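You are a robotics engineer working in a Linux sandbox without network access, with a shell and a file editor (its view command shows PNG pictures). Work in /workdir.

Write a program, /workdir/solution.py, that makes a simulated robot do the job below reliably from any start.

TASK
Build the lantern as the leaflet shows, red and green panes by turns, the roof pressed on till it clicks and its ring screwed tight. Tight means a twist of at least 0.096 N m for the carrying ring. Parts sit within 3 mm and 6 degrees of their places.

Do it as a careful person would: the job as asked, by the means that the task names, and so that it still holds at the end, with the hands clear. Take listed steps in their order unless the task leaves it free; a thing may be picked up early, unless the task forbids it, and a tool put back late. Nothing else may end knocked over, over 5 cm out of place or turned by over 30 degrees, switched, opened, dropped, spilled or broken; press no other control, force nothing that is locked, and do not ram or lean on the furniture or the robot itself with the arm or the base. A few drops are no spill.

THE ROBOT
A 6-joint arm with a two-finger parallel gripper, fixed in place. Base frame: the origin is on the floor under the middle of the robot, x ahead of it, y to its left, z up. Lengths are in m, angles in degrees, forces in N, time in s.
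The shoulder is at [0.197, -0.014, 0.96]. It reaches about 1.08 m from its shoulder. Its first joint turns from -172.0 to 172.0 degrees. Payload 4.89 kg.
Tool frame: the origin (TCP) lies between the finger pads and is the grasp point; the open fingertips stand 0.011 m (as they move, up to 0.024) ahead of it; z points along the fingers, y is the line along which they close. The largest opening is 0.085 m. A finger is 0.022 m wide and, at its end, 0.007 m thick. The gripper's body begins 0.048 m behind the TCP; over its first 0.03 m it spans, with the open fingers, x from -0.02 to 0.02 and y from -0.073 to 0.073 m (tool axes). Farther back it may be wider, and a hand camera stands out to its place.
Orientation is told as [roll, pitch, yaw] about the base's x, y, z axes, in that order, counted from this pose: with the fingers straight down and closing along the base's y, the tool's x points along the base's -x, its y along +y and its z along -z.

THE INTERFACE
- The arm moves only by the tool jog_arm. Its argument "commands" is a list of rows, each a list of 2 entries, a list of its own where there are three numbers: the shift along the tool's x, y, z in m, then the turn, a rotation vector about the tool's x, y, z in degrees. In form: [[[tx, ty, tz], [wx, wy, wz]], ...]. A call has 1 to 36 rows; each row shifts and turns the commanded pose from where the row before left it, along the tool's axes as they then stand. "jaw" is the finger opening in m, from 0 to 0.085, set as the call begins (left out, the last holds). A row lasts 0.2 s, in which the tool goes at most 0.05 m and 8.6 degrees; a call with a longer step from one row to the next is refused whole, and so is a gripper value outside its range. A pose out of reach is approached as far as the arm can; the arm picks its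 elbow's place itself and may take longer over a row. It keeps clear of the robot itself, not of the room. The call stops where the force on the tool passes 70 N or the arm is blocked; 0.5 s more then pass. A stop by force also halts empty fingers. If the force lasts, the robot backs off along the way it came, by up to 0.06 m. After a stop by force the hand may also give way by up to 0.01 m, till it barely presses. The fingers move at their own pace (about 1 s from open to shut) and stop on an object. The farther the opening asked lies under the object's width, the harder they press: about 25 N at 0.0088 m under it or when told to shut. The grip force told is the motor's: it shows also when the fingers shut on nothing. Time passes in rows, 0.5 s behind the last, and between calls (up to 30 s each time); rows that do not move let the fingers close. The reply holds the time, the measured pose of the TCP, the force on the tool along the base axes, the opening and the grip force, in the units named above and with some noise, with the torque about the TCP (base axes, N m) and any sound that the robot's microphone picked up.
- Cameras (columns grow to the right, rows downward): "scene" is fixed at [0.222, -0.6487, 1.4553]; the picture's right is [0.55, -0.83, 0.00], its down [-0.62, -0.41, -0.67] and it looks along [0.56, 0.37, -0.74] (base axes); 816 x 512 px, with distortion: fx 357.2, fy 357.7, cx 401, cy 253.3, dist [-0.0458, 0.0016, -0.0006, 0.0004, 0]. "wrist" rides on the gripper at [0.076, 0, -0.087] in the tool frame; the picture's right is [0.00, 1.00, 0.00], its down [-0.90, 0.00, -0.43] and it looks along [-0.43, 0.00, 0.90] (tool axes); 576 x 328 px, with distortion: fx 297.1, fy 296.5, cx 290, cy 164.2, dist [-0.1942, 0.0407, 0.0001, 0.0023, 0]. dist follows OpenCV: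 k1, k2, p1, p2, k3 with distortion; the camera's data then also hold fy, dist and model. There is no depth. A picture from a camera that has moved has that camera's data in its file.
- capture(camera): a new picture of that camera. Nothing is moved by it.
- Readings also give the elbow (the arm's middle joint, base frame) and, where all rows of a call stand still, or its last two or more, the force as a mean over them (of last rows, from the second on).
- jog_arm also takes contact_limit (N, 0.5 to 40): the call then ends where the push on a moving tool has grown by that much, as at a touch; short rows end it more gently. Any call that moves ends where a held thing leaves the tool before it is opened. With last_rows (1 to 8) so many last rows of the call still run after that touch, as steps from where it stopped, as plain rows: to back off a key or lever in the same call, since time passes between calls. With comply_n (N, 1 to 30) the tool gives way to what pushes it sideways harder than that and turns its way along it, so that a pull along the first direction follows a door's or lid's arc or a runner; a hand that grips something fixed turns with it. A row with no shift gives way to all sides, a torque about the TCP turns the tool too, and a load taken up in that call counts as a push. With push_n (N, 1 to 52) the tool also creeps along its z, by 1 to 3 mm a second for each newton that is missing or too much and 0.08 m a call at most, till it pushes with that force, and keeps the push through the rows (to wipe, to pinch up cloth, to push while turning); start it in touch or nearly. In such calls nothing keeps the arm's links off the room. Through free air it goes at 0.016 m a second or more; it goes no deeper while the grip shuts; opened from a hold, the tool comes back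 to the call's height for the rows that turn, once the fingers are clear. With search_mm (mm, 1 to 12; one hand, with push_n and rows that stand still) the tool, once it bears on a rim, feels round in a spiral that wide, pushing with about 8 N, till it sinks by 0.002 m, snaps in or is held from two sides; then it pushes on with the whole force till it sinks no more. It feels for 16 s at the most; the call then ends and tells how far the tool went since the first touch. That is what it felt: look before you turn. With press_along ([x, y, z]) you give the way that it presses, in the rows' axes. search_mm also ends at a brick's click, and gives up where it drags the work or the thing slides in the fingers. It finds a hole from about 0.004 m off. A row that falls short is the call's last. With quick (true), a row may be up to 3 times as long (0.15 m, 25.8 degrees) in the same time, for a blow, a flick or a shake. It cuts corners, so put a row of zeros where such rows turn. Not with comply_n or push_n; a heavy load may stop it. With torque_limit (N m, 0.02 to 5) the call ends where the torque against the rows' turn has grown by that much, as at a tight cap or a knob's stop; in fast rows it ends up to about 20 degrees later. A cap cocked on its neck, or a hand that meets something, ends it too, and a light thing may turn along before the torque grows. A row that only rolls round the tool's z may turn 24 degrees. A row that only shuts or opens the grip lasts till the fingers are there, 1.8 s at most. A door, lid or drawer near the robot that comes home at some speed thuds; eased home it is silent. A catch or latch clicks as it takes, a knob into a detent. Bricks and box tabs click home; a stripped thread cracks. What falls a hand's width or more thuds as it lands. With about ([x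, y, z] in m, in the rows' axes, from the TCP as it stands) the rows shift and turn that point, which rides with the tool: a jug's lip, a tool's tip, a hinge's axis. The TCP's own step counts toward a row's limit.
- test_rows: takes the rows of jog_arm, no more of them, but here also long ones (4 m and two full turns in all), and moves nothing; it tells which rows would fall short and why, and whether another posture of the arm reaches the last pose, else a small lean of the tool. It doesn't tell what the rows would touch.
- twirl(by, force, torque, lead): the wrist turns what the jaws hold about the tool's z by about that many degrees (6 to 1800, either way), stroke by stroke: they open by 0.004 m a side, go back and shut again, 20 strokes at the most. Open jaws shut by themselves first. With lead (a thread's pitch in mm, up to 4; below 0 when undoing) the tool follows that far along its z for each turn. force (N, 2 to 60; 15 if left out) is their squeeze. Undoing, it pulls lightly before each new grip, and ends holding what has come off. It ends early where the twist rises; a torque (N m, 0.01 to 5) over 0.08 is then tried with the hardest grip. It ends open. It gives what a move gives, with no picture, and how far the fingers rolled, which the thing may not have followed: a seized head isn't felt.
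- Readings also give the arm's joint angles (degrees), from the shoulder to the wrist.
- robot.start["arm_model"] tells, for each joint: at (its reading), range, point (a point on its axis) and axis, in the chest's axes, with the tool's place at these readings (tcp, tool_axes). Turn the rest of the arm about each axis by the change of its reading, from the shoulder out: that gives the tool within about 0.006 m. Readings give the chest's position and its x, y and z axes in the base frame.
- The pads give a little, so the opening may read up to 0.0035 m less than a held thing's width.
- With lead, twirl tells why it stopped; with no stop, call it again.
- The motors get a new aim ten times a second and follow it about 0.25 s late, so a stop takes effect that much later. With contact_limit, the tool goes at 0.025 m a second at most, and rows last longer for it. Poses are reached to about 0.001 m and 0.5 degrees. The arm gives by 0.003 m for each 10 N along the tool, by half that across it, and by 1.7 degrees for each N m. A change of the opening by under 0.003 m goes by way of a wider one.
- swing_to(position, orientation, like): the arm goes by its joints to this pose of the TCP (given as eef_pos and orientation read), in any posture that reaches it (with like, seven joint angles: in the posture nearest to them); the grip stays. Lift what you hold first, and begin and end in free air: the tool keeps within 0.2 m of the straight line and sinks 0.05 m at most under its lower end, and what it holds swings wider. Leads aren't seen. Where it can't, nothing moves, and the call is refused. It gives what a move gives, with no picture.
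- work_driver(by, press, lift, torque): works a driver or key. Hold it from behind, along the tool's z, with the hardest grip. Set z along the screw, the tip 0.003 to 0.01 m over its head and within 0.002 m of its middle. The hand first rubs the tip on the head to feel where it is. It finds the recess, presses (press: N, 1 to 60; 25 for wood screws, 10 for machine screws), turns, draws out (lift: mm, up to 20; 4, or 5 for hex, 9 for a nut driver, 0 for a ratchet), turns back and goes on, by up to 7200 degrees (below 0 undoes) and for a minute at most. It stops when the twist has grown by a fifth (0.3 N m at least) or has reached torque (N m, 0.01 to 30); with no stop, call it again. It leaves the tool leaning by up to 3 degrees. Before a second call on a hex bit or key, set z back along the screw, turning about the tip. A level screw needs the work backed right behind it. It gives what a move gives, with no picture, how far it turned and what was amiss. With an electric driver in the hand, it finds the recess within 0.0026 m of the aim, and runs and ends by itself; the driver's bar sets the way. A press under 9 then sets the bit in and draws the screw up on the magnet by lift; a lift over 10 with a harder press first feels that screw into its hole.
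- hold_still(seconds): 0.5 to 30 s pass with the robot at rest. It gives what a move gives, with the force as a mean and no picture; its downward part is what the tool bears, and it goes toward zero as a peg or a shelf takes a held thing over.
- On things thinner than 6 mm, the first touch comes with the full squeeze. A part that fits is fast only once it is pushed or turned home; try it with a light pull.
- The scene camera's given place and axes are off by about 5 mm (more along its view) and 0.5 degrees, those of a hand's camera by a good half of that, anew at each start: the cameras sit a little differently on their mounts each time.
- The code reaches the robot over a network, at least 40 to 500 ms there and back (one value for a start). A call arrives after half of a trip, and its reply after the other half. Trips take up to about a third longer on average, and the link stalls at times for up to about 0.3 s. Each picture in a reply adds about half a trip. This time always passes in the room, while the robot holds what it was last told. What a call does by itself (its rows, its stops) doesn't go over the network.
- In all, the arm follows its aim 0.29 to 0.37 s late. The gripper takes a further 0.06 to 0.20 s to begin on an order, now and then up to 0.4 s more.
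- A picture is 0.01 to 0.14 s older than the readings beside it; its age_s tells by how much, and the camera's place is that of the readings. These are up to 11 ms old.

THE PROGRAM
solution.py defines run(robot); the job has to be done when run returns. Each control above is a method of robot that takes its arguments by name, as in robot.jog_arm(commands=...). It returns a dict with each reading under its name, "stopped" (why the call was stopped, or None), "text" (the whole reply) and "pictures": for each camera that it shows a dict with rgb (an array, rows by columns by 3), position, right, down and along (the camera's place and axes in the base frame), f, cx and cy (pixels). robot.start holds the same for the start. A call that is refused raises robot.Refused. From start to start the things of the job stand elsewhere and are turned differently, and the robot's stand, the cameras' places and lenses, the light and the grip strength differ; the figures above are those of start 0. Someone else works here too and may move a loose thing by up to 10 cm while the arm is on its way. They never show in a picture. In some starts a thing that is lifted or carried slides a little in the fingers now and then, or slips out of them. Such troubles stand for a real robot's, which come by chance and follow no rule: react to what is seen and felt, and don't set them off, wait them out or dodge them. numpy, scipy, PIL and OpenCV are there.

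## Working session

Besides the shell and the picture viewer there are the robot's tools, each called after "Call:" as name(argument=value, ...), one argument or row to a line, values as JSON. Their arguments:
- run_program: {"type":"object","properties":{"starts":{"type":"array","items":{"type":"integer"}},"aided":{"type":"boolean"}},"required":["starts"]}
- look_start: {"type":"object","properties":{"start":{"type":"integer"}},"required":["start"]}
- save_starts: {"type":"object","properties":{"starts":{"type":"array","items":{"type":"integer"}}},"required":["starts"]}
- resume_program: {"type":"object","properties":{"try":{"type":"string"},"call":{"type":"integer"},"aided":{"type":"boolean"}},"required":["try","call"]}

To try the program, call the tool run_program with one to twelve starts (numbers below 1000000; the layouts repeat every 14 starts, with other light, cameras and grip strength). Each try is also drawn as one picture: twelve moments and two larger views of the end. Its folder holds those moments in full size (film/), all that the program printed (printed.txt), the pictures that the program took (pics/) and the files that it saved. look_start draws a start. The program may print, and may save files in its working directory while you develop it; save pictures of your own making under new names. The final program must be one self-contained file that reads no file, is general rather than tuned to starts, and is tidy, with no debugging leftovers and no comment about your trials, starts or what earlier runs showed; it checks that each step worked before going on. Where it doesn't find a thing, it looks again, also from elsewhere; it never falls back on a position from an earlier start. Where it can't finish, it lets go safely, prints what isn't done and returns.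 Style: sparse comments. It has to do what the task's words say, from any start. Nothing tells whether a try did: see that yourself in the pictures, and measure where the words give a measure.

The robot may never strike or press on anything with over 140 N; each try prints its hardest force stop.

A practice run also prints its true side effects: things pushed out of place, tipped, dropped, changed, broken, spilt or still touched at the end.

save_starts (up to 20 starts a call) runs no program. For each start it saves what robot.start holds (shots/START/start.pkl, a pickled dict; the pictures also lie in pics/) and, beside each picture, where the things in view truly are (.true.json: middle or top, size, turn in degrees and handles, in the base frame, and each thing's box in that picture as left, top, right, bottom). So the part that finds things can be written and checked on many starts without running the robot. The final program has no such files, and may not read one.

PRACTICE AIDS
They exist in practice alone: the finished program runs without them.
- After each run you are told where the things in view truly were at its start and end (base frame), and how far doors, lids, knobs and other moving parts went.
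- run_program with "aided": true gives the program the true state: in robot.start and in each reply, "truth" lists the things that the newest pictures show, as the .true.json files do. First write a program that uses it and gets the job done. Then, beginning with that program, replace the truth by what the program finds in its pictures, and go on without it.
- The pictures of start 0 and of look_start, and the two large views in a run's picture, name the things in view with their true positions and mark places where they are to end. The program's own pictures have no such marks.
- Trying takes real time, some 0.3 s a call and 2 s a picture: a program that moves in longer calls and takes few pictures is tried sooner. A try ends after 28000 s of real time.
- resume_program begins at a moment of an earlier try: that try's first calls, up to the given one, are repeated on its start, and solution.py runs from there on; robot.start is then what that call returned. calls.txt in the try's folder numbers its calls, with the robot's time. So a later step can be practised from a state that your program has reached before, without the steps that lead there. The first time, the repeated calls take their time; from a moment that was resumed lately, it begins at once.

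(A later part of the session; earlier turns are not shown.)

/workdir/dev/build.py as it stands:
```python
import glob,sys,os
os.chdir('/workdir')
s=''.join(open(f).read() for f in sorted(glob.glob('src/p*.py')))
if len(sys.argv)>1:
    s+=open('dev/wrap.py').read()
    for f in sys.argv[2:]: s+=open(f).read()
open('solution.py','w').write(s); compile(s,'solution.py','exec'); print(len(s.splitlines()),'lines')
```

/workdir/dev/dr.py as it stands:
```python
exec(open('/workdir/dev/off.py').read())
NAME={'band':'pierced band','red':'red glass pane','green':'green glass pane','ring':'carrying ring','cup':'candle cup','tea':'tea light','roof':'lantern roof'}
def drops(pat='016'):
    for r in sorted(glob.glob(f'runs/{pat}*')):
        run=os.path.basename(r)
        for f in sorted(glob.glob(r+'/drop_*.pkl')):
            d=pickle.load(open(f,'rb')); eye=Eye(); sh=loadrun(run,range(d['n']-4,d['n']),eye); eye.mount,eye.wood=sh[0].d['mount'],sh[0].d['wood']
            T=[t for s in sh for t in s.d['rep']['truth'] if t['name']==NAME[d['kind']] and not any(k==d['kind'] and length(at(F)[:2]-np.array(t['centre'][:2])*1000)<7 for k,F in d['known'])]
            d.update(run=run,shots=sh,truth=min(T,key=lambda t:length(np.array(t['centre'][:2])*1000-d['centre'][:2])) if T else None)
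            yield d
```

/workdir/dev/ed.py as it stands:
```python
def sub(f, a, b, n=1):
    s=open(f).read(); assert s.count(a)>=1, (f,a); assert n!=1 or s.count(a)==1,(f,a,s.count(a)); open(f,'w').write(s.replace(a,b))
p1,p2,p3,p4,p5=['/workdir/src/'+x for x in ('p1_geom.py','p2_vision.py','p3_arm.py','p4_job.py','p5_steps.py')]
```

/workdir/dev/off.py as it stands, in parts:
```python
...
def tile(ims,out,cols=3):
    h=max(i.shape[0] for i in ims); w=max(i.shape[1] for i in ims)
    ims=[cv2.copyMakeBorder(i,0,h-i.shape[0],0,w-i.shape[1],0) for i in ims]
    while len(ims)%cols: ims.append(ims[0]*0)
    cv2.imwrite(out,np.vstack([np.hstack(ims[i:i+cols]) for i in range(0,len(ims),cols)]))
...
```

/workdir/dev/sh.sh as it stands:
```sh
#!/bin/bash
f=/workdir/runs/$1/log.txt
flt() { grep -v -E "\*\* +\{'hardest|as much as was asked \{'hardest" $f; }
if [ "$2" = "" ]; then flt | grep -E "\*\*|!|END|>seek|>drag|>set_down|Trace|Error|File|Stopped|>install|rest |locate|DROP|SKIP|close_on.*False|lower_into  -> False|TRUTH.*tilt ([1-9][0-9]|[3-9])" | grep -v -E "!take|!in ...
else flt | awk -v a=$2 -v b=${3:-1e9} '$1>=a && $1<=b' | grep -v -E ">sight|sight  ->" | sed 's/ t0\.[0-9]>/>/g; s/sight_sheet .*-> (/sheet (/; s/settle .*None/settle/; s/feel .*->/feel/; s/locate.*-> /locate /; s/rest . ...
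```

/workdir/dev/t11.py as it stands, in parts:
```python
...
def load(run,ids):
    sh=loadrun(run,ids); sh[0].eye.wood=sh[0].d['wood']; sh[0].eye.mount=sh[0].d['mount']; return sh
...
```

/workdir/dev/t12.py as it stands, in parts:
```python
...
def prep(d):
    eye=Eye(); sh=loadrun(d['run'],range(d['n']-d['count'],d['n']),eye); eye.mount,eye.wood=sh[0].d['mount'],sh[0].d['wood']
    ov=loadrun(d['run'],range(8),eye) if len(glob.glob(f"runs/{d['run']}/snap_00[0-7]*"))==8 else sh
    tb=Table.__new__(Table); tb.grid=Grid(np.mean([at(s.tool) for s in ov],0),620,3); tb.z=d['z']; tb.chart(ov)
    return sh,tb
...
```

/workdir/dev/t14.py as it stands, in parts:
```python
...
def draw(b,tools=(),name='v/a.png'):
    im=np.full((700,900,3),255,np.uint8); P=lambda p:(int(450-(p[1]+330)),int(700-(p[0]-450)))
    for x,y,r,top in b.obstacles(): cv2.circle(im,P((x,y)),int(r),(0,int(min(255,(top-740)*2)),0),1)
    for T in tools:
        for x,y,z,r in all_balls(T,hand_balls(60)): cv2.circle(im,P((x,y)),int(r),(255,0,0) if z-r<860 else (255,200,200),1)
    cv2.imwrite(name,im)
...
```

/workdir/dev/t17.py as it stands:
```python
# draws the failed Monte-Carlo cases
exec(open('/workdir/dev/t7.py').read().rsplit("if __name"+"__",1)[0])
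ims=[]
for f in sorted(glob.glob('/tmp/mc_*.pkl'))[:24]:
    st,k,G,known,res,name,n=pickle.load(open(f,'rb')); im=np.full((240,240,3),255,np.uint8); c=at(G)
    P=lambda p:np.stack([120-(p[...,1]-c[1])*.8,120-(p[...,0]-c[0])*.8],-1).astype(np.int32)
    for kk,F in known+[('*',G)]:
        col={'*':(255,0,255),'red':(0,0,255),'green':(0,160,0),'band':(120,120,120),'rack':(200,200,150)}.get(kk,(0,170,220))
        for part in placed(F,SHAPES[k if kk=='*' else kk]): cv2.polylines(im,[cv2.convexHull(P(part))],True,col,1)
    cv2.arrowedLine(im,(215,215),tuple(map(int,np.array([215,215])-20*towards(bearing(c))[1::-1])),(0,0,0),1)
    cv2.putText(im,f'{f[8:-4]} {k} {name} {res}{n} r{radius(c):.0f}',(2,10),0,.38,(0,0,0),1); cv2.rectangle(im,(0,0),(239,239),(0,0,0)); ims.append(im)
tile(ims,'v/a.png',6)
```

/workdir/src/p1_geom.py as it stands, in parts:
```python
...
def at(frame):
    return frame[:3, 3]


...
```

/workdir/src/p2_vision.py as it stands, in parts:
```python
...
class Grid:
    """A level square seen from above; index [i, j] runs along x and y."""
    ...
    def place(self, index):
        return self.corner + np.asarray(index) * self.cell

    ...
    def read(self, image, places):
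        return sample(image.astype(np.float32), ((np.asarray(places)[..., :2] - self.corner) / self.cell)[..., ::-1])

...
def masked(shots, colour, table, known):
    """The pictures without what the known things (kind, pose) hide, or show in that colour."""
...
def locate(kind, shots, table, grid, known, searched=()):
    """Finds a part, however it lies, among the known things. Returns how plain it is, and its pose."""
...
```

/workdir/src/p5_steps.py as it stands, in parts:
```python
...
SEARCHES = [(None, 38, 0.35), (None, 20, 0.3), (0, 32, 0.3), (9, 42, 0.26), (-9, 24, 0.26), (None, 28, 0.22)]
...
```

View /workdir/v/a.png

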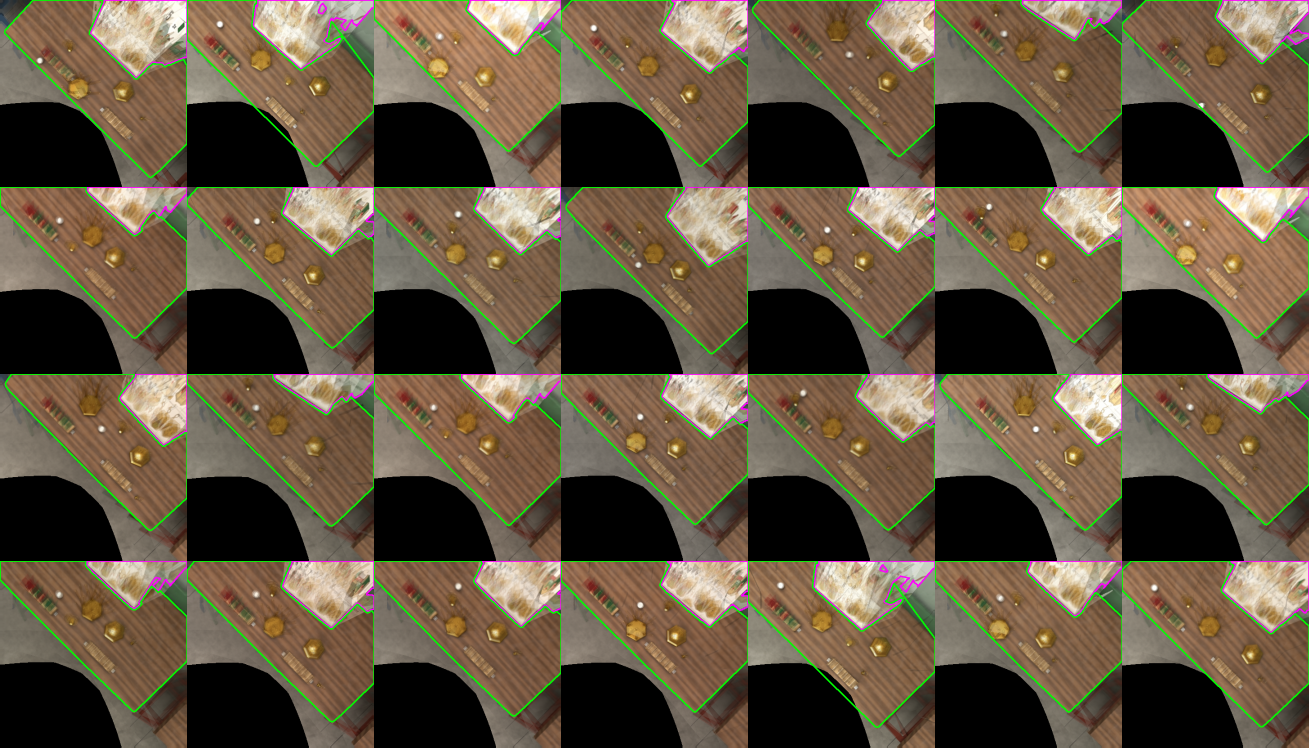

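```bash
cd /workdir; cat > /tmp/a.py <<'E'
exec(open('/workdir/dev/t12.py').read().rsplit("if __name"+"__",1)[0])
d=pickle.load(open('runs/024_start39/loc_081.pkl','rb')); d['run']='024_start39'; sh,tb=prep(d)
ms=masked(sh,'tin',tb,d['known']); sc,F=locate('band',sh,tb,Grid(d['centre'],140,2.5),d['known']); print(sc,at(F),d['centre'],tb.grid.read(tb.room,at(F)[None]),tb.grid.corner,tb.grid.place([tb.grid.count]*2))
ims=[]
for s in ms:
    im=(bgr(s)*(0.35+.65*s.seen[...,None])).astype(np.uint8); im[...,0]=np.maximum(im[...,0],255*s['tin']*s.seen); ims.append(draw(s,[('band',F)],1,im))
tile(ims,'v/a.png',2)
E
python3 /tmp/a.py
```

```text
0.5508465091516446 [1072.38 -146.58  745.35] [1043.05 -139.46] [12.56] [ -38.44 -963.19] [1209.56  284.81]
```

View /workdir/v/a.png

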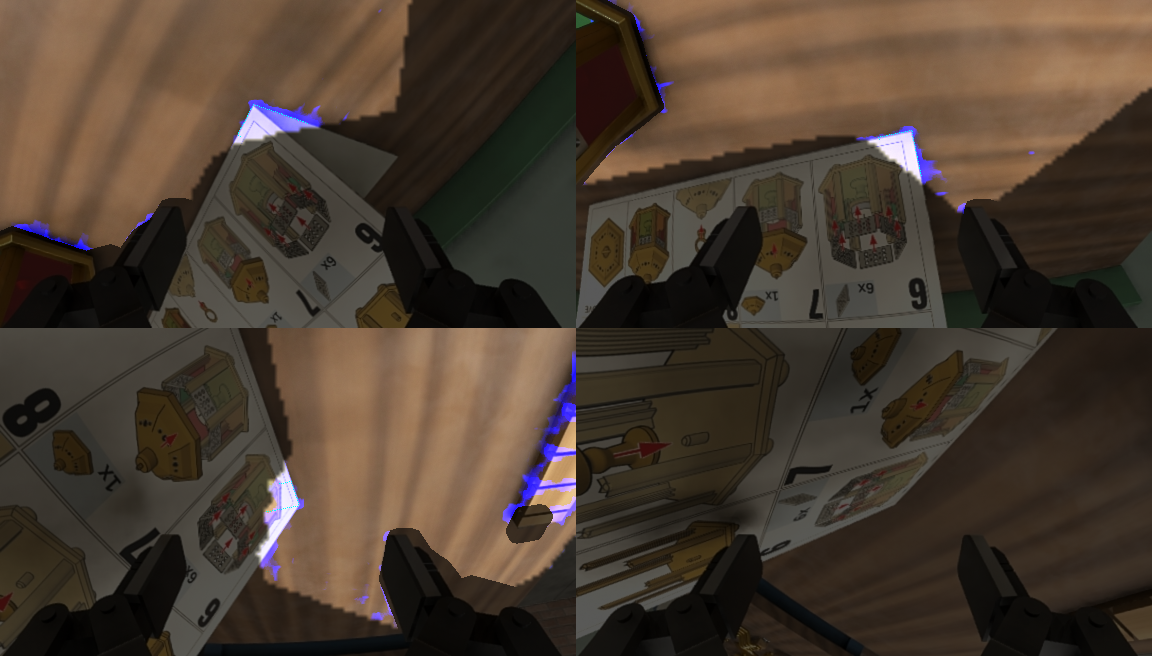

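```bash
cd /workdir; sed -i "s/^PHASES = .*/PHASES = ['low'] * 4 + ['near'] * 4 + ['carry'] * 9 + ['hover', 'inside']/; s/^CHANCE = .*/CHANCE = {'cup': .5, 'tea': .4, 'red': .25, 'green': .25, 'band': .25, 'roof': .3, 'ring': .6}/" dev/x_drop.py; python3 dev/build.py dev dev/x_drop.py
```

```text
1782 lines
```

Call:
run_program(
  starts=[42,43,44,45,46,47,48,49,50,51,52,53],
  aided=true,
)

```text
start 42: the program ran to its end; ended at 105 s after 47 calls; force stops 0; side effects: none; picture: runs/025_start42/film.png
truly, at the start (base frame, m): lantern base middle [0.681, -0.349, 0.795], turned -113.0 degrees; red glass pane middle [0.841, -0.035, 0.779], turned -45.0 degrees; red glass pane middle [0.813, -0.064, 0.779], turned -45.0 degrees; green glass pane middle [0.785, -0.092, 0.779], turned -45.0 degrees; red glass pane middle [0.757, -0.12, 0.779], turned -45.0 degrees; green glass pane middle [0.728, -0.148, 0.779], turned -45.0 degrees; green glass pane middle [0.7, -0.177, 0.779], turned -45.0 degrees; pierced band middle [0.46, -0.417, 0.762], turned -45.0 degrees; pierced band middle [0.431, -0.445, 0.762], turned -45.0 degrees; pierced band middle [0.403, -0.474, 0.762], turned -45.0 degrees; pierced band middle [0.375, -0.502, 0.762], turned -45.0 degrees; pierced band middle [0.346, -0.53, 0.762], turned -45.0 degrees; pierced band middle [0.318, -0.559, 0.762], turned -45.0 degrees; candle cup middle [0.898, -0.125, 0.765], turned -2.0 degrees; tea light middle [0.859, -0.205, 0.748], turned -41.0 degrees; lantern roof middle [0.6, -0.54, 0.777], turned 127.0 degrees
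truly, at the end (base frame, m): lantern base middle [0.681, -0.349, 0.795], turned -113.0 degrees; red glass pane middle [0.841, -0.035, 0.779], turned -45.0 degrees; red glass pane middle [0.813, -0.064, 0.779], turned -45.0 degrees; green glass pane middle [0.785, -0.092, 0.779], turned -45.0 degrees; red glass pane middle [0.757, -0.12, 0.779], turned -45.0 degrees; green glass pane middle [0.728, -0.148, 0.779], turned -45.0 degrees; green glass pane middle [0.7, -0.177, 0.779], turned -45.0 degrees; pierced band middle [0.46, -0.417, 0.762], turned -45.0 degrees; pierced band middle [0.431, -0.445, 0.762], turned -45.0 degrees; pierced band middle [0.403, -0.474, 0.762], turned -45.0 degrees; pierced band middle [0.375, -0.502, 0.762], turned -45.0 degrees; pierced band middle [0.346, -0.53, 0.762], turned -45.0 degrees; pierced band middle [0.318, -0.559, 0.762], turned -45.0 degrees; candle cup middle [0.681, -0.349, 0.783], turned -13.0 degrees; tea light middle [0.859, -0.205, 0.748], turned -41.0 degrees; lantern roof middle [0.6, -0.54, 0.777], turned 127.0 degrees
Stopped: there is no way to grip the candle cup. Not fitted: candle cup, tea light, red pane, red pane, red pane, green pane, green pane, green pane, pierced band, pierced band, pierced band, pierced band, pierced band, pierced band, roof, carrying ring.

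start 43: the program ran to its end; ended at 788 s after 356 calls; force stops 0; side effects: none; picture: runs/025_start43/film.png
truly, at the start (base frame, m): lantern base middle [0.838, -0.272, 0.795], turned -133.0 degrees; red glass pane middle [0.983, 0.035, 0.779], turned -45.0 degrees; red glass pane middle [0.955, 0.007, 0.779], turned -45.0 degrees; green glass pane middle [0.926, -0.021, 0.779], turned -45.0 degrees; red glass pane middle [0.898, -0.05, 0.779], turned -45.0 degrees; green glass pane middle [0.87, -0.078, 0.779], turned -45.0 degrees; green glass pane middle [0.841, -0.106, 0.779], turned -45.0 degrees; pierced band middle [0.601, -0.346, 0.762], turned -45.0 degrees; pierced band middle [0.573, -0.375, 0.762], turned -45.0 degrees; pierced band middle [0.544, -0.403, 0.762], turned -45.0 degrees; pierced band middle [0.516, -0.431, 0.762], turned -45.0 degrees; pierced band middle [0.488, -0.46, 0.762], turned -45.0 degrees; pierced band middle [0.46, -0.488, 0.762], turned -45.0 degrees; candle cup middle [1.008, -0.034, 0.765], turned 44.0 degrees; tea light middle [1.064, -0.084, 0.748], turned -134.0 degrees; lantern roof middle [0.722, -0.455, 0.777], turned 28.0 degrees
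truly, at the end (base frame, m): lantern base middle [0.838, -0.272, 0.795], turned -133.0 degrees; red glass pane middle [0.751, -0.154, 0.741], turned -103.0 degrees; red glass pane middle [0.786, -0.26, 0.789], turned -103.0 degrees; green glass pane middle [0.926, -0.021, 0.779], turned -45.0 degrees; red glass pane middle [0.874, -0.233, 0.789], turned -42.0 degrees; green glass pane middle [0.728, -0.149, 0.744], turned -100.0 degrees; green glass pane middle [0.841, -0.106, 0.779], turned -45.0 degrees; pierced band middle [0.601, -0.346, 0.762], turned -45.0 degrees; pierced band middle [0.573, -0.375, 0.762], turned -45.0 degrees; pierced band middle [0.544, -0.403, 0.762], turned -45.0 degrees; pierced band middle [0.516, -0.431, 0.762], turned -45.0 degrees; pierced band middle [0.488, -0.46, 0.762], turned -45.0 degrees; pierced band middle [0.46, -0.488, 0.762], turned -45.0 degrees; candle cup middle [0.838, -0.272, 0.783], turned 41.0 degrees; tea light middle [0.838, -0.272, 0.809], turned -174.0 degrees; lantern roof middle [0.722, -0.455, 0.777], turned 28.0 degrees
Stopped: could not find the red pane. Not fitted: red pane, green pane, green pane, green pane, pierced band, pierced band, pierced band, pierced band, pierced band, pierced band, roof, carrying ring.

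start 44: the program ran to its end; ended at 1148 s after 617 calls; force stops 0; side effects: none; picture: runs/025_start44/film.png
truly, at the start (base frame, m): lantern base middle [0.99, -0.31, 0.795], turned 56.0 degrees; red glass pane middle [0.983, -0.035, 0.779], turned -45.0 degrees; red glass pane middle [0.955, -0.064, 0.779], turned -45.0 degrees; green glass pane middle [0.926, -0.092, 0.779], turned -45.0 degrees; red glass pane middle [0.898, -0.12, 0.779], turned -45.0 degrees; green glass pane middle [0.87, -0.149, 0.779], turned -45.0 degrees; green glass pane middle [0.841, -0.177, 0.779], turned -45.0 degrees; pierced band middle [0.601, -0.417, 0.762], turned -45.0 degrees; pierced band middle [0.573, -0.445, 0.762], turned -45.0 degrees; pierced band middle [0.544, -0.474, 0.762], turned -45.0 degrees; pierced band middle [0.516, -0.502, 0.762], turned -45.0 degrees; pierced band middle [0.488, -0.53, 0.762], turned -45.0 degrees; pierced band middle [0.46, -0.559, 0.762], turned -45.0 degrees; candle cup middle [0.83, -0.519, 0.765], turned 117.0 degrees; tea light middle [0.833, -0.386, 0.748], turned -167.0 degrees; lantern roof middle [0.66, -0.639, 0.777], turned 98.0 degrees
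truly, at the end (base frame, m): lantern base middle [0.803, -0.341, 0.795], turned 23.0 degrees; red glass pane middle [0.796, -0.394, 0.789], turned -7.0 degrees; red glass pane middle [0.76, -0.308, 0.789], turned 54.0 degrees; green glass pane middle [0.753, -0.362, 0.789], turned -67.0 degrees; pierced band middle [0.759, -0.309, 0.834], turned 53.0 degrees; pierced band middle [0.754, -0.361, 0.834], turned -67.0 degrees; lantern roof middle [0.803, -0.341, 0.879], turned 84.0 degrees; carrying ring middle [0.803, -0.341, 0.933], turned 120.0 degrees

start 45: the program ran to its end; ended at 1512 s after 743 calls; force stops 0; side effects: none; picture: runs/025_start45/film.png
truly, at the start (base frame, m): lantern base middle [0.867, -0.318, 0.795], turned 122.0 degrees; red glass pane middle [1.018, 0.0, 0.779], turned -45.0 degrees; red glass pane middle [0.99, -0.028, 0.779], turned -45.0 degrees; green glass pane middle [0.962, -0.057, 0.779], turned -45.0 degrees; red glass pane middle [0.933, -0.085, 0.779], turned -45.0 degrees; green glass pane middle [0.905, -0.113, 0.779], turned -45.0 degrees; green glass pane middle [0.877, -0.141, 0.779], turned -45.0 degrees; pierced band middle [0.636, -0.382, 0.762], turned -45.0 degrees; pierced band middle [0.608, -0.41, 0.762], turned -45.0 degrees; pierced band middle [0.58, -0.438, 0.762], turned -45.0 degrees; pierced band middle [0.552, -0.467, 0.762], turned -45.0 degrees; pierced band middle [0.523, -0.495, 0.762], turned -45.0 degrees; pierced band middle [0.495, -0.523, 0.762], turned -45.0 degrees; candle cup middle [1.119, -0.122, 0.765], turned 23.0 degrees; tea light middle [0.976, -0.178, 0.748], turned 123.0 degrees; lantern roof middle [0.729, -0.568, 0.777], turned -129.0 degrees
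truly, at the end (base frame, m): lantern base middle [0.791, -0.36, 0.795], turned 119.0 degrees; red glass pane middle [0.765, -0.313, 0.789], turned 29.0 degrees; green glass pane middle [0.738, -0.359, 0.789], turned -91.0 degrees; green glass pane middle [0.819, -0.314, 0.789], turned -31.0 degrees; pierced band middle [0.766, -0.313, 0.834], turned 29.0 degrees; pierced band middle [0.738, -0.358, 0.834], turned -91.0 degrees; lantern roof middle [0.791, -0.36, 0.879], turned -121.0 degrees; carrying ring middle [0.791, -0.36, 0.933], turned -28.0 degrees; leaflet middle [1.15, -0.526, 0.873], turned -124.0 degrees

start 46: the program ran to its end; ended at 374 s after 185 calls; force stops 0; side effects: none; picture: runs/025_start46/film.png
truly, at the start (base frame, m): lantern base middle [0.834, -0.338, 0.795], turned 50.0 degrees; red glass pane middle [0.877, 0.0, 0.779], turned -45.0 degrees; red glass pane middle [0.849, -0.028, 0.779], turned -45.0 degrees; green glass pane middle [0.82, -0.057, 0.779], turned -45.0 degrees; red glass pane middle [0.792, -0.085, 0.779], turned -45.0 degrees; green glass pane middle [0.764, -0.113, 0.779], turned -45.0 degrees; green glass pane middle [0.735, -0.141, 0.779], turned -45.0 degrees; pierced band middle [0.495, -0.382, 0.762], turned -45.0 degrees; pierced band middle [0.467, -0.41, 0.762], turned -45.0 degrees; pierced band middle [0.438, -0.438, 0.762], turned -45.0 degrees; pierced band middle [0.41, -0.467, 0.762], turned -45.0 degrees; pierced band middle [0.382, -0.495, 0.762], turned -45.0 degrees; pierced band middle [0.354, -0.523, 0.762], turned -45.0 degrees; candle cup middle [0.909, -0.077, 0.765], turned 53.0 degrees; tea light middle [0.508, -0.242, 0.748], turned -136.0 degrees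; lantern roof middle [0.582, -0.639, 0.777], turned -68.0 degrees
truly, at the end (base frame, m): lantern base middle [0.805, -0.345, 0.795], turned 42.0 degrees; red glass pane middle [0.877, 0.0, 0.779], turned -45.0 degrees; green glass pane middle [0.82, -0.057, 0.779], turned -45.0 degrees; red glass pane middle [0.792, -0.085, 0.779], turned -45.0 degrees; green glass pane middle [0.764, -0.113, 0.779], turned -45.0 degrees; green glass pane middle [0.735, -0.141, 0.779], turned -45.0 degrees; pierced band middle [0.495, -0.382, 0.762], turned -45.0 degrees; pierced band middle [0.467, -0.41, 0.762], turned -45.0 degrees; pierced band middle [0.438, -0.438, 0.762], turned -45.0 degrees; pierced band middle [0.41, -0.467, 0.762], turned -45.0 degrees; pierced band middle [0.382, -0.495, 0.762], turned -45.0 degrees; pierced band middle [0.354, -0.523, 0.762], turned -45.0 degrees; candle cup middle [0.805, -0.345, 0.783], turned 20.0 degrees; tea light middle [0.761, -0.329, 0.777], turned 162.0 degrees; lantern roof middle [0.582, -0.639, 0.777], turned -68.0 degrees; carrying ring middle [0.431, -0.673, 0.765], turned -23.0 degrees
Stopped: could not find the tea light. Not fitted: tea light, red pane, red pane, red pane, green pane, green pane, green pane, pierced band, pierced band, pierced band, pierced band, pierced band, pierced band, roof, carrying ring.

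start 47: the program ran to its end; ended at 1104 s after 490 calls; force stops 0; side effects: none; picture: runs/025_start47/film.png
truly, at the start (base frame, m): lantern base middle [0.874, -0.329, 0.795], turned 91.0 degrees; red glass pane middle [1.018, 0.071, 0.779], turned -45.0 degrees; red glass pane middle [0.99, 0.042, 0.779], turned -45.0 degrees; green glass pane middle [0.962, 0.014, 0.779], turned -45.0 degrees; red glass pane middle [0.933, -0.014, 0.779], turned -45.0 degrees; green glass pane middle [0.905, -0.042, 0.779], turned -45.0 degrees; green glass pane middle [0.877, -0.071, 0.779], turned -45.0 degrees; pierced band middle [0.636, -0.311, 0.762], turned -45.0 degrees; pierced band middle [0.608, -0.339, 0.762], turned -45.0 degrees; pierced band middle [0.58, -0.368, 0.762], turned -45.0 degrees; pierced band middle [0.552, -0.396, 0.762], turned -45.0 degrees; pierced band middle [0.523, -0.424, 0.762], turned -45.0 degrees; pierced band middle [0.495, -0.453, 0.762], turned -45.0 degrees; candle cup middle [0.796, -0.196, 0.765], turned -33.0 degrees; tea light middle [0.972, -0.116, 0.748], turned -51.0 degrees; lantern roof middle [0.735, -0.478, 0.777], turned 23.0 degrees
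truly, at the end (base frame, m): lantern base middle [0.812, -0.322, 0.795], turned 71.0 degrees; red glass pane middle [1.018, 0.071, 0.779], turned -45.0 degrees; red glass pane middle [0.99, 0.042, 0.779], turned -45.0 degrees; green glass pane middle [0.962, 0.014, 0.779], turned -45.0 degrees; red glass pane middle [0.933, -0.014, 0.779], turned -45.0 degrees; green glass pane middle [0.905, -0.042, 0.779], turned -45.0 degrees; green glass pane middle [0.877, -0.071, 0.779], turned -45.0 degrees; pierced band middle [0.636, -0.311, 0.762], turned -45.0 degrees; pierced band middle [0.608, -0.339, 0.762], turned -45.0 degrees; pierced band middle [0.58, -0.368, 0.762], turned -45.0 degrees; pierced band middle [0.552, -0.396, 0.762], turned -45.0 degrees; pierced band middle [0.523, -0.424, 0.762], turned -45.0 degrees; pierced band middle [0.495, -0.453, 0.762], turned -45.0 degrees; candle cup middle [0.813, -0.322, 0.783], turned -36.0 degrees; tea light middle [0.805, -0.218, 0.748], turned 67.0 degrees; lantern roof middle [0.735, -0.478, 0.777], turned 23.0 degrees
Stopped: could not fit the tea light. Not fitted: tea light, red pane, red pane, red pane, green pane, green pane, green pane, pierced band, pierced band, pierced band, pierced band, pierced band, pierced band, roof, carrying ring.

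start 48: the program ran to its end; ended at 1009 s after 478 calls; force stops 0; side effects: none; picture: runs/025_start48/film.png
truly, at the start (base frame, m): lantern base middle [0.763, -0.296, 0.795], turned -38.0 degrees; red glass pane middle [0.948, 0.0, 0.779], turned -45.0 degrees; red glass pane middle [0.919, -0.028, 0.779], turned -45.0 degrees; green glass pane middle [0.891, -0.057, 0.779], turned -45.0 degrees; red glass pane middle [0.863, -0.085, 0.779], turned -45.0 degrees; green glass pane middle [0.834, -0.113, 0.779], turned -45.0 degrees; green glass pane middle [0.806, -0.141, 0.779], turned -45.0 degrees; pierced band middle [0.566, -0.382, 0.762], turned -45.0 degrees; pierced band middle [0.537, -0.41, 0.762], turned -45.0 degrees; pierced band middle [0.509, -0.438, 0.762], turned -45.0 degrees; pierced band middle [0.481, -0.467, 0.762], turned -45.0 degrees; pierced band middle [0.453, -0.495, 0.762], turned -45.0 degrees; pierced band middle [0.424, -0.523, 0.762], turned -45.0 degrees; candle cup middle [0.981, -0.288, 0.765], turned -101.0 degrees; tea light middle [0.967, -0.182, 0.748], turned 154.0 degrees; lantern roof middle [0.618, -0.559, 0.777], turned 113.0 degrees
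truly, at the end (base frame, m): lantern base middle [0.763, -0.296, 0.795], turned -38.0 degrees; red glass pane middle [0.755, -0.349, 0.789], turned -8.0 degrees; green glass pane middle [0.713, -0.315, 0.789], turned -68.0 degrees; pierced band middle [0.755, -0.349, 0.834], turned -8.0 degrees; pierced band middle [0.713, -0.316, 0.834], turned -68.0 degrees; lantern roof middle [0.763, -0.296, 0.879], turned 142.0 degrees; carrying ring middle [0.763, -0.296, 0.933], turned -22.0 degrees; leaflet middle [0.968, -0.578, 0.873], turned -130.0 degrees

start 49: the program ran to its end; ended at 310 s after 138 calls; force stops 0; side effects: none; picture: runs/025_start49/film.png
truly, at the start (base frame, m): lantern base middle [0.764, -0.259, 0.795], turned -139.0 degrees; red glass pane middle [0.983, 0.035, 0.779], turned -45.0 degrees; red glass pane middle [0.955, 0.007, 0.779], turned -45.0 degrees; green glass pane middle [0.926, -0.021, 0.779], turned -45.0 degrees; red glass pane middle [0.898, -0.05, 0.779], turned -45.0 degrees; green glass pane middle [0.87, -0.078, 0.779], turned -45.0 degrees; green glass pane middle [0.841, -0.106, 0.779], turned -45.0 degrees; pierced band middle [0.601, -0.346, 0.762], turned -45.0 degrees; pierced band middle [0.573, -0.375, 0.762], turned -45.0 degrees; pierced band middle [0.544, -0.403, 0.762], turned -45.0 degrees; pierced band middle [0.516, -0.431, 0.762], turned -45.0 degrees; pierced band middle [0.488, -0.46, 0.762], turned -45.0 degrees; pierced band middle [0.46, -0.488, 0.762], turned -45.0 degrees; candle cup middle [0.92, -0.24, 0.765], turned -16.0 degrees; tea light middle [1.018, -0.277, 0.748], turned -19.0 degrees; lantern roof middle [0.726, -0.53, 0.777], turned 107.0 degrees
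truly, at the end (base frame, m): lantern base middle [0.764, -0.259, 0.795], turned -139.0 degrees; red glass pane middle [0.983, 0.035, 0.779], turned -45.0 degrees; red glass pane middle [0.955, 0.007, 0.779], turned -45.0 degrees; green glass pane middle [0.926, -0.021, 0.779], turned -45.0 degrees; red glass pane middle [0.898, -0.05, 0.779], turned -45.0 degrees; green glass pane middle [0.87, -0.078, 0.779], turned -45.0 degrees; green glass pane middle [0.841, -0.106, 0.779], turned -45.0 degrees; pierced band middle [0.601, -0.346, 0.762], turned -45.0 degrees; pierced band middle [0.573, -0.375, 0.762], turned -45.0 degrees; pierced band middle [0.544, -0.403, 0.762], turned -45.0 degrees; pierced band middle [0.516, -0.431, 0.762], turned -45.0 degrees; candle cup middle [0.778, -0.28, 0.783], turned -41.0 degrees; tea light middle [1.018, -0.277, 0.748], turned -19.0 degrees; lantern roof middle [0.726, -0.53, 0.777], turned 107.0 degrees; leaflet middle [0.987, -0.608, 0.873], turned -134.0 degrees
Stopped: could not find the candle cup. Not fitted: candle cup, tea light, red pane, red pane, red pane, green pane, green pane, green pane, pierced band, pierced band, pierced band, pierced band, pierced band, pierced band, roof, carrying ring.

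start 50: the program ran to its end; ended at 1032 s after 570 calls; force stops 0; side effects: none; picture: runs/025_start50/film.png
truly, at the start (base frame, m): lantern base middle [0.758, -0.332, 0.795], turned -63.0 degrees; red glass pane middle [0.912, -0.035, 0.779], turned -45.0 degrees; red glass pane middle [0.884, -0.064, 0.779], turned -45.0 degrees; green glass pane middle [0.856, -0.092, 0.779], turned -45.0 degrees; red glass pane middle [0.827, -0.12, 0.779], turned -45.0 degrees; green glass pane middle [0.799, -0.148, 0.779], turned -45.0 degrees; green glass pane middle [0.771, -0.177, 0.779], turned -45.0 degrees; pierced band middle [0.53, -0.417, 0.762], turned -45.0 degrees; pierced band middle [0.502, -0.445, 0.762], turned -45.0 degrees; pierced band middle [0.474, -0.474, 0.762], turned -45.0 degrees; pierced band middle [0.445, -0.502, 0.762], turned -45.0 degrees; pierced band middle [0.417, -0.53, 0.762], turned -45.0 degrees; pierced band middle [0.389, -0.559, 0.762], turned -45.0 degrees; candle cup middle [0.914, -0.24, 0.765], turned 131.0 degrees; tea light middle [0.682, -0.23, 0.748], turned 138.0 degrees; lantern roof middle [0.65, -0.507, 0.777], turned -71.0 degrees
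truly, at the end (base frame, m): lantern base middle [0.758, -0.332, 0.795], turned -63.0 degrees; red glass pane middle [0.733, -0.284, 0.789], turned 27.0 degrees; green glass pane middle [0.705, -0.329, 0.789], turned -93.0 degrees; green glass pane middle [0.787, -0.288, 0.789], turned -33.0 degrees; pierced band middle [0.787, -0.288, 0.834], turned -33.0 degrees; pierced band middle [0.734, -0.285, 0.834], turned 27.0 degrees; pierced band middle [0.704, -0.329, 0.834], turned -93.0 degrees; lantern roof middle [0.758, -0.332, 0.879], turned -63.0 degrees; carrying ring middle [0.758, -0.332, 0.933], turned 153.0 degrees; leaflet middle [0.91, -0.632, 0.873], turned -140.0 degrees

start 51: the program ran to its end; ended at 984 s after 420 calls; force stops 0; side effects: none; picture: runs/025_start51/film.png
truly, at the start (base frame, m): lantern base middle [0.748, -0.218, 0.795], turned 151.0 degrees; red glass pane middle [1.018, 0.071, 0.779], turned -45.0 degrees; red glass pane middle [0.99, 0.042, 0.779], turned -45.0 degrees; green glass pane middle [0.962, 0.014, 0.779], turned -45.0 degrees; red glass pane middle [0.933, -0.014, 0.779], turned -45.0 degrees; green glass pane middle [0.905, -0.042, 0.779], turned -45.0 degrees; green glass pane middle [0.877, -0.071, 0.779], turned -45.0 degrees; pierced band middle [0.636, -0.311, 0.762], turned -45.0 degrees; pierced band middle [0.608, -0.339, 0.762], turned -45.0 degrees; pierced band middle [0.58, -0.368, 0.762], turned -45.0 degrees; pierced band middle [0.552, -0.396, 0.762], turned -45.0 degrees; pierced band middle [0.523, -0.424, 0.762], turned -45.0 degrees; pierced band middle [0.495, -0.453, 0.762], turned -45.0 degrees; candle cup middle [0.896, -0.425, 0.765], turned -104.0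 degrees; tea light middle [0.911, -0.247, 0.748], turned 19.0 degrees; lantern roof middle [0.711, -0.488, 0.777], turned -150.0 degrees
truly, at the end (base frame, m): lantern base middle [0.748, -0.218, 0.795], turned 151.0 degrees; red glass pane middle [0.748, -0.272, 0.789], turned 1.0 degrees; red glass pane middle [0.7, -0.192, 0.789], turned 61.0 degrees; green glass pane middle [0.702, -0.246, 0.789], turned -59.0 degrees; red glass pane middle [0.794, -0.191, 0.789], turned -60.0 degrees; green glass pane middle [0.772, -0.188, 0.789], turned -40.0 degrees; green glass pane middle [0.747, -0.164, 0.789], turned 1.0 degrees; pierced band middle [0.636, -0.311, 0.762], turned -45.0 degrees; pierced band middle [0.608, -0.339, 0.762], turned -45.0 degrees; pierced band middle [0.58, -0.368, 0.762], turned -45.0 degrees; pierced band middle [0.552, -0.396, 0.762], turned -45.0 degrees; pierced band middle [0.523, -0.424, 0.762], turned -45.0 degrees; pierced band middle [0.495, -0.453, 0.762], turned -45.0 degrees; candle cup middle [0.748, -0.218, 0.783], turned -44.0 degrees; tea light middle [0.748, -0.219, 0.809], turned 16.0 degrees; lantern roof middle [0.711, -0.488, 0.777], turned -150.0 degrees
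Stopped: there is no way to grip the green pane. Not fitted: green pane, pierced band, pierced band, pierced band, pierced band, pierced band, pierced band, roof, carrying ring.

start 52: the program ran to its end; ended at 943 s after 407 calls; force stops 0; side effects: none; picture: runs/025_start52/film.png
truly, at the start (base frame, m): lantern base middle [0.618, -0.238, 0.795], turned -33.0 degrees; red glass pane middle [0.841, -0.035, 0.779], turned -45.0 degrees; red glass pane middle [0.813, -0.064, 0.779], turned -45.0 degrees; green glass pane middle [0.785, -0.092, 0.779], turned -45.0 degrees; red glass pane middle [0.757, -0.12, 0.779], turned -45.0 degrees; green glass pane middle [0.728, -0.148, 0.779], turned -45.0 degrees; green glass pane middle [0.7, -0.177, 0.779], turned -45.0 degrees; pierced band middle [0.46, -0.417, 0.762], turned -45.0 degrees; pierced band middle [0.431, -0.445, 0.762], turned -45.0 degrees; pierced band middle [0.403, -0.474, 0.762], turned -45.0 degrees; pierced band middle [0.375, -0.502, 0.762], turned -45.0 degrees; pierced band middle [0.346, -0.53, 0.762], turned -45.0 degrees; pierced band middle [0.318, -0.559, 0.762], turned -45.0 degrees; candle cup middle [0.883, -0.182, 0.765], turned 113.0 degrees; tea light middle [0.802, 0.014, 0.748], turned -141.0 degrees; lantern roof middle [0.598, -0.537, 0.777], turned 167.0 degrees
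truly, at the end (base frame, m): lantern base middle [0.599, -0.313, 0.795], turned -3.0 degrees; red glass pane middle [0.841, -0.035, 0.779], turned -45.0 degrees; red glass pane middle [0.813, -0.064, 0.779], turned -45.0 degrees; green glass pane middle [0.785, -0.092, 0.779], turned -45.0 degrees; red glass pane middle [0.757, -0.12, 0.779], turned -45.0 degrees; green glass pane middle [0.728, -0.148, 0.779], turned -45.0 degrees; green glass pane middle [0.7, -0.177, 0.779], turned -45.0 degrees; pierced band middle [0.46, -0.417, 0.762], turned -45.0 degrees; pierced band middle [0.431, -0.445, 0.762], turned -45.0 degrees; pierced band middle [0.403, -0.474, 0.762], turned -45.0 degrees; pierced band middle [0.375, -0.502, 0.762], turned -45.0 degrees; pierced band middle [0.346, -0.53, 0.762], turned -45.0 degrees; pierced band middle [0.318, -0.559, 0.762], turned -45.0 degrees; candle cup middle [0.62, -0.29, 0.783], turned 138.0 degrees; tea light middle [0.802, 0.014, 0.748], turned -141.0 degrees; lantern roof middle [0.598, -0.537, 0.777], turned 167.0 degrees
Stopped: could not find the candle cup. Not fitted: candle cup, tea light, red pane, red pane, red pane, green pane, green pane, green pane, pierced band, pierced band, pierced band, pierced band, pierced band, pierced band, roof, carrying ring.

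start 53: the program ran to its end; ended at 511 s after 243 calls; force stops 0; side effects: none; picture: runs/025_start53/film.png
truly, at the start (base frame, m): lantern base middle [0.807, -0.208, 0.795], turned 92.0 degrees; red glass pane middle [0.912, 0.106, 0.779], turned -45.0 degrees; red glass pane middle [0.884, 0.078, 0.779], turned -45.0 degrees; green glass pane middle [0.856, 0.049, 0.779], turned -45.0 degrees; red glass pane middle [0.827, 0.021, 0.779], turned -45.0 degrees; green glass pane middle [0.799, -0.007, 0.779], turned -45.0 degrees; green glass pane middle [0.771, -0.035, 0.779], turned -45.0 degrees; pierced band middle [0.53, -0.276, 0.762], turned -45.0 degrees; pierced band middle [0.502, -0.304, 0.762], turned -45.0 degrees; pierced band middle [0.474, -0.332, 0.762], turned -45.0 degrees; pierced band middle [0.445, -0.361, 0.762], turned -45.0 degrees; pierced band middle [0.417, -0.389, 0.762], turned -45.0 degrees; pierced band middle [0.389, -0.417, 0.762], turned -45.0 degrees; candle cup middle [0.659, -0.392, 0.765], turned -144.0 degrees; tea light middle [1.037, 0.06, 0.748], turned 75.0 degrees; lantern roof middle [0.634, -0.598, 0.777], turned 60.0 degrees
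truly, at the end (base frame, m): lantern base middle [0.807, -0.208, 0.795], turned 92.0 degrees; red glass pane middle [0.912, 0.106, 0.779], turned -45.0 degrees; red glass pane middle [0.884, 0.078, 0.779], turned -45.0 degrees; green glass pane middle [0.856, 0.049, 0.779], turned -45.0 degrees; red glass pane middle [0.827, 0.021, 0.779], turned -45.0 degrees; green glass pane middle [0.799, -0.007, 0.779], turned -45.0 degrees; green glass pane middle [0.771, -0.035, 0.779], turned -45.0 degrees; pierced band middle [0.53, -0.276, 0.762], turned -45.0 degrees; pierced band middle [0.502, -0.304, 0.762], turned -45.0 degrees; pierced band middle [0.474, -0.332, 0.762], turned -45.0 degrees; pierced band middle [0.445, -0.361, 0.762], turned -45.0 degrees; pierced band middle [0.417, -0.389, 0.762], turned -45.0 degrees; pierced band middle [0.389, -0.417, 0.762], turned -45.0 degrees; candle cup middle [0.806, -0.208, 0.783], turned 163.0 degrees; tea light middle [0.723, -0.042, 0.759], turned 64.0 degrees; lantern roof middle [0.634, -0.598, 0.777], turned 60.0 degrees
Stopped: could not find the tea light. Not fitted: tea light, red pane, red pane, red pane, green pane, green pane, green pane, pierced band, pierced band, pierced band, pierced band, pierced band, pierced band, roof, carrying ring.
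```

```bash
cd /workdir; for s in 42 43 46 47 49 51 52 53; do echo "== $s"; N=26 dev/sh.sh 025_start$s | grep -v -E "test drop|END|give_up|!recover|!find" | cut -c1-110; done
```

```text
== 42
>cup@46 
 74 #43 DROP cup inside <680.6 -349.0 765.9 y-22.3>
== 43
>cup@45 
 62 #33 >set_down 
>tea@115 
 131 #74 >set_down 
 165 #93 DROP tea low <717.3 -134.2 826.1 y-11.6>
 167 #94 ** {'heard': 'thud'} <717.3 -134.1 856.3 y-11.5> w47.4
>red@199 >red@230 
 249 #144 DROP red carry <878.3 -180.0 873.5 y-229.1 t1.3>
 251 #145 ** {'heard': 'thud'} <876.8 -180.5 939.7 y-49.1 t1.2> w12.6
 271 #154 locate (0.65,<878.3 -180.0 740.1 y-49.4>) 
 271 #154 rest red@<878.3 -180.0 739.7 y-49.4> mid[ 878.34 -179.98 770.72]
 297 #166 >set_down 
 313 #175 **  3: it sank and bears again, or is held from two sides {'the tool went since the first touch': [-
>red@344 
 360 #201 >set_down 
 384 #214 **  3: it sank and bears again, or is held from two sides {'the tool went since the first touch': [-
 403 #227 DROP red low <898.9 -49.5 818.4 y-225.3>
 408 #230 TRUTH red glass pane [876. -73. 786.] yaw -45.0 tilt 26
 408 #230 TRUTH green glass pane [868. -80. 779.] yaw -45.0 tilt 7
 408 #231 !sight Lost it isn't where it stood
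 428 #239 locate (0.49,<886.1 -62.6 758.3 y-224.6 t25.4>) 
 428 #239 rest red@<886.1 -62.6 756.5 y-224.6 t25.4> mid[876.68 -71.95 784.47]
 449 #245 close_on True 
 450 #246 >set_down 
 470 #252 TRUTH red glass pane [ 751. -154. 741.] yaw -103.0 tilt 90
 470 #252 TRUTH green glass pane [ 728. -149. 744.] yaw -100.0 tilt 90
== 46
 20 #16 >drag_base [ 801.72 -339.08]
>cup@68 >tea@105 
 109 #64 !sight Lost it isn't where it stood
 129 #72 locate (0.77,<543.8 -306.9 739.6 y-148.1>) 
 129 #72 rest tea@<543.8 -306.9 739.8 y-148.1> mid[ 543.83 -306.9 756.78]
 151 #83 DROP tea carry <753.4 -338.1 874.7 y-41.5>
 160 #86 TRUTH tea light [ 761. -329. 777.] yaw 162.0 tilt 90
 175 #93 locate (0.00,None) 
 199 #102 locate (0.00,None) 
 224 #118 locate (0.00,None) 
 247 #126 locate (0.00,None) 
 272 #142 locate (0.02,<567.4 -589.9 779.7 y64.0>) 
 297 #150 locate (0.03,<764.8 -327.4 763.9 y-139.6>) 
 322 #166 locate (0.00,None) 
 345 #174 locate (0.04,<770.0 -309.2 739.1 y-33.2>) 
 369 #183 locate (0.06,<787.0 -305.7 740.0 y51.7>) 
== 47
 43 #25 >set_down ..
 55 #31 >drag_base [ 814.1 -303.25]
>cup@97 >tea@134 
 148 #85 >set_down 
 182 #104 DROP tea carry <804.0 -257.5 874.0 y-19.1>
 184 #105 ** {'heard': 'thud'} <803.0 -257.9 906.1 y-19.1> w47.5
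 191 #107 TRUTH tea light [ 805. -218. 748.] yaw 67.0 tilt 180
 206 #114 locate (0.39,<804.9 -218.0 739.0 y-56.0>) 
 206 #114 rest tea@<804.9 -218.0 739.9 y-56.0> mid[ 804.93 -218.03 756.85]
 215 #116 !sight Lost it isn't where it stood
 236 #124 locate (0.34,<805.0 -218.0 738.5 y-59.1>) 
 261 #133 locate (0.00,None) 
 261 #133 rest tea@<805.0 -218.0 739.9 y-59.1> mid[ 805.01 -218.05 756.85]
 269 #135 !sight Lost it isn't where it stood
 289 #143 locate (0.00,None) 
 315 #152 locate (0.00,None) 
 342 #168 locate (0.00,None) 
 367 #176 locate (0.30,<804.5 -218.0 738.6 y-229.8>) 
 367 #176 rest tea@<804.5 -218.0 739.9 y-229.8> mid[ 804.48 -217.96 756.85]
 376 #178 !sight Lost it isn't where it stood
 395 #186 locate (0.24,<805.0 -218.1 739.1 y-185.7>) 
 422 #195 locate (0.00,None) 
 449 #211 locate (0.00,None) 
 473 #219 locate (0.28,<804.8 -217.9 738.4 y23.8>) 
 500 #235 locate (0.00,None) 
 524 #243 locate (0.00,None) 
== 49
>cup@48 
 68 #35 DROP cup carry <817.8 -254.3 875.0 y-44.4>
 75 #38 TRUTH candle cup [ 778. -280. 783.] yaw -41.0 tilt 180
 91 #45 locate (0.12,<789.1 -313.3 769.5 y-83.3 t54.9>) 
 120 #54 locate (0.02,<776.7 -302.1 744.5 y-142.0>) 
 147 #70 locate (0.00,None) 
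 170 #78 locate (0.22,<781.6 -315.4 767.3 y-205.9 t53.3>) 
 200 #94 locate (0.02,<739.1 -305.0 818.9 y-108.4 t25.5>) 
 224 #102 locate (0.07,<789.2 -316.0 769.9 y-260.8 t43.6>) 
 257 #119 locate (0.05,<747.4 -290.4 819.6 y-142.9>) 
 280 #127 locate (0.04,<769.0 -313.4 768.5 y-164.1 t48.4>) 
 305 #136 locate (0.10,<793.9 -311.0 766.6 y-206.1 t51.5>) 
== 51
>cup@48 
 67 #35 >set_down 
 102 #54 DROP cup near <785.8 -356.6 876.2 y-7.3>
 104 #55 ** {'heard': 'thud'} <786.2 -356.8 931.3 y-7.3> w53.1
 126 #64 locate (0.71,<785.4 -357.0 740.0 y-147.6>) 
 126 #64 rest cup@<785.4 -357.0 739.8 y-147.6> mid[ 785.36 -356.97 762.41]
>tea@166 
 185 #97 DROP tea low <910.3 -247.4 813.8 y13.7>
>red@229 >red@260 
 277 #150 >set_down 
>red@339 
 357 #195 >set_down 
 376 #206 **  3: it sank and bears again, or is held from two sides {'the tool went since the first touch': [0
 423 #230 ** {'the tool went since the first touch': [-0.0018, -0.0014, -0.0798]} <748.3 -271.7 836.4 y0.6> w2
>green@430 >green@468 
 486 #265 DROP green carry <779.4 -179.1 878.2 y-228.2>
 494 #268 TRUTH green glass pane [ 772. -188. 789.] yaw -40.0 tilt 11
 510 #275 locate (0.10,<767.5 -195.2 764.4 y-34.2>) 
 541 #284 locate (0.22,<755.7 -167.5 785.8 y-39.3 t90.0>) 
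 575 #300 locate (0.08,<679.1 -489.5 743.3 y-203.0 t90.0>) 
 622 #308 locate (0.04,<776.8 -171.4 808.8 y-99.4 t39.2>) 
 655 #324 locate (0.33,<715.5 -477.4 749.6 y-119.4 t90.0>) 
 703 #332 locate (0.00,None) 
 734 #348 locate (0.04,<729.9 -198.1 819.5 y-182.0>) 
 778 #356 locate (0.20,<781.5 -188.6 751.6 y-219.3>) 
 808 #365 locate (0.14,<787.6 -193.5 753.0 y-39.4>) 
== 52
 20 #16 >drag_base [ 598.08 -255.01]
>cup@72 
 94 #55 DROP cup carry <633.5 -248.4 874.3 y-29.0>
 95 #56 ** {'heard': 'thud'} <633.5 -248.4 929.5 y-29.0> w53.9
 116 #65 locate (0.25,<634.0 -245.0 759.6 y-26.3 t5.5>) 
 145 #74 locate (0.04,<658.5 -243.8 776.8 y-40.4 t32.7>) 
 169 #90 locate (0.07,<640.6 -249.9 801.7 y13.6 t25.4>) 
 200 #98 locate (0.16,<628.8 -258.4 815.0 y28.5 t36.6>) 
 227 #114 locate (0.11,<648.2 -236.2 769.0 y-33.2 t32.5>) 
 259 #122 locate (0.25,<632.9 -249.8 757.1 y-129.6>) 
 288 #139 locate (0.12,<643.9 -242.6 788.0 y-160.4 t42.1>) 
 316 #147 locate (0.09,<657.7 -261.3 785.4 y-190.5 t47.4>) 
 340 #156 locate (0.17,<655.4 -232.5 775.0 y44.0 t43.5>) 
 340 #156 rest cup@<634.0 -245.0 756.6 y-26.3 t5.5> mid[ 632.54 -246.62 779.07]
 340 #156 >drag_base [ 682.08 -399.01]
 399 #175 >seek_base 
 459 #206 close_on False 
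 477 #214 locate (0.17,<681.8 -358.9 757.9 y-72.0>) 
 505 #223 locate (0.22,<707.7 -391.1 768.5 y9.6 t56.1>) 
 532 #239 locate (0.18,<692.0 -351.5 792.1 y-184.6 t54.6>) 
 563 #247 locate (0.28,<707.8 -338.9 767.3 y-215.6 t45.4>) 
 588 #263 locate (0.18,<667.6 -355.2 820.4 y-204.5 t32.3>) 
 621 #271 locate (0.30,<682.5 -358.8 757.2 y-123.1>) 
 621 #271 rest cup@<682.5 -358.8 755.1 y-123.1> mid[ 682.49 -358.75 777.65]
 621 #271 >drag_base [ 574.08 -327.01]
 661 #283 >seek_base 
== 53
>cup@78 
 97 #52 DROP cup low <659.7 -392.0 762.1 y-33.5>
 102 #55 TRUTH candle cup [ 663. -380. 759.] yaw 169.0 tilt 80
 102 #56 !sight Lost it isn't where it stood
 124 #64 locate (0.48,<649.4 -400.0 754.7 y-111.3 t79.9>) 
 124 #64 rest cup@<649.4 -400.0 755.6 y-111.3 t79.9> mid[ 661.72 -381.52 759.57]
 142 #71 close_on True 
 143 #72 >set_down 
 196 #102 lower_into -> False 
 208 #105 TRUTH candle cup [ 794. -204. 909.] yaw 147.0 tilt 5
>tea@231 
 245 #126 >set_down 
 276 #141 DROP tea near <690.1 -124.7 875.5 y2.4>
 277 #142 ** {'heard': 'thud'} <690.4 -125.1 906.7 y2.3> w47.4
 285 #144 TRUTH tea light [723. -42. 759.] yaw 64.0 tilt 90
 301 #151 locate (0.00,None) 
 325 #160 locate (0.04,<726.7 -52.9 752.1 y-155.4>) 
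 352 #176 locate (0.00,None) 
 377 #184 locate (0.03,<731.9 -46.3 759.6 y9.7>) 
 404 #200 locate (0.00,None) 
 430 #208 locate (0.05,<732.5 -44.9 759.7 y-183.8>) 
 457 #224 locate (0.00,None) 
 482 #232 locate (0.04,<731.9 -30.5 729.8 y-83.8>) 
 506 #241 locate (0.00,None) 
```

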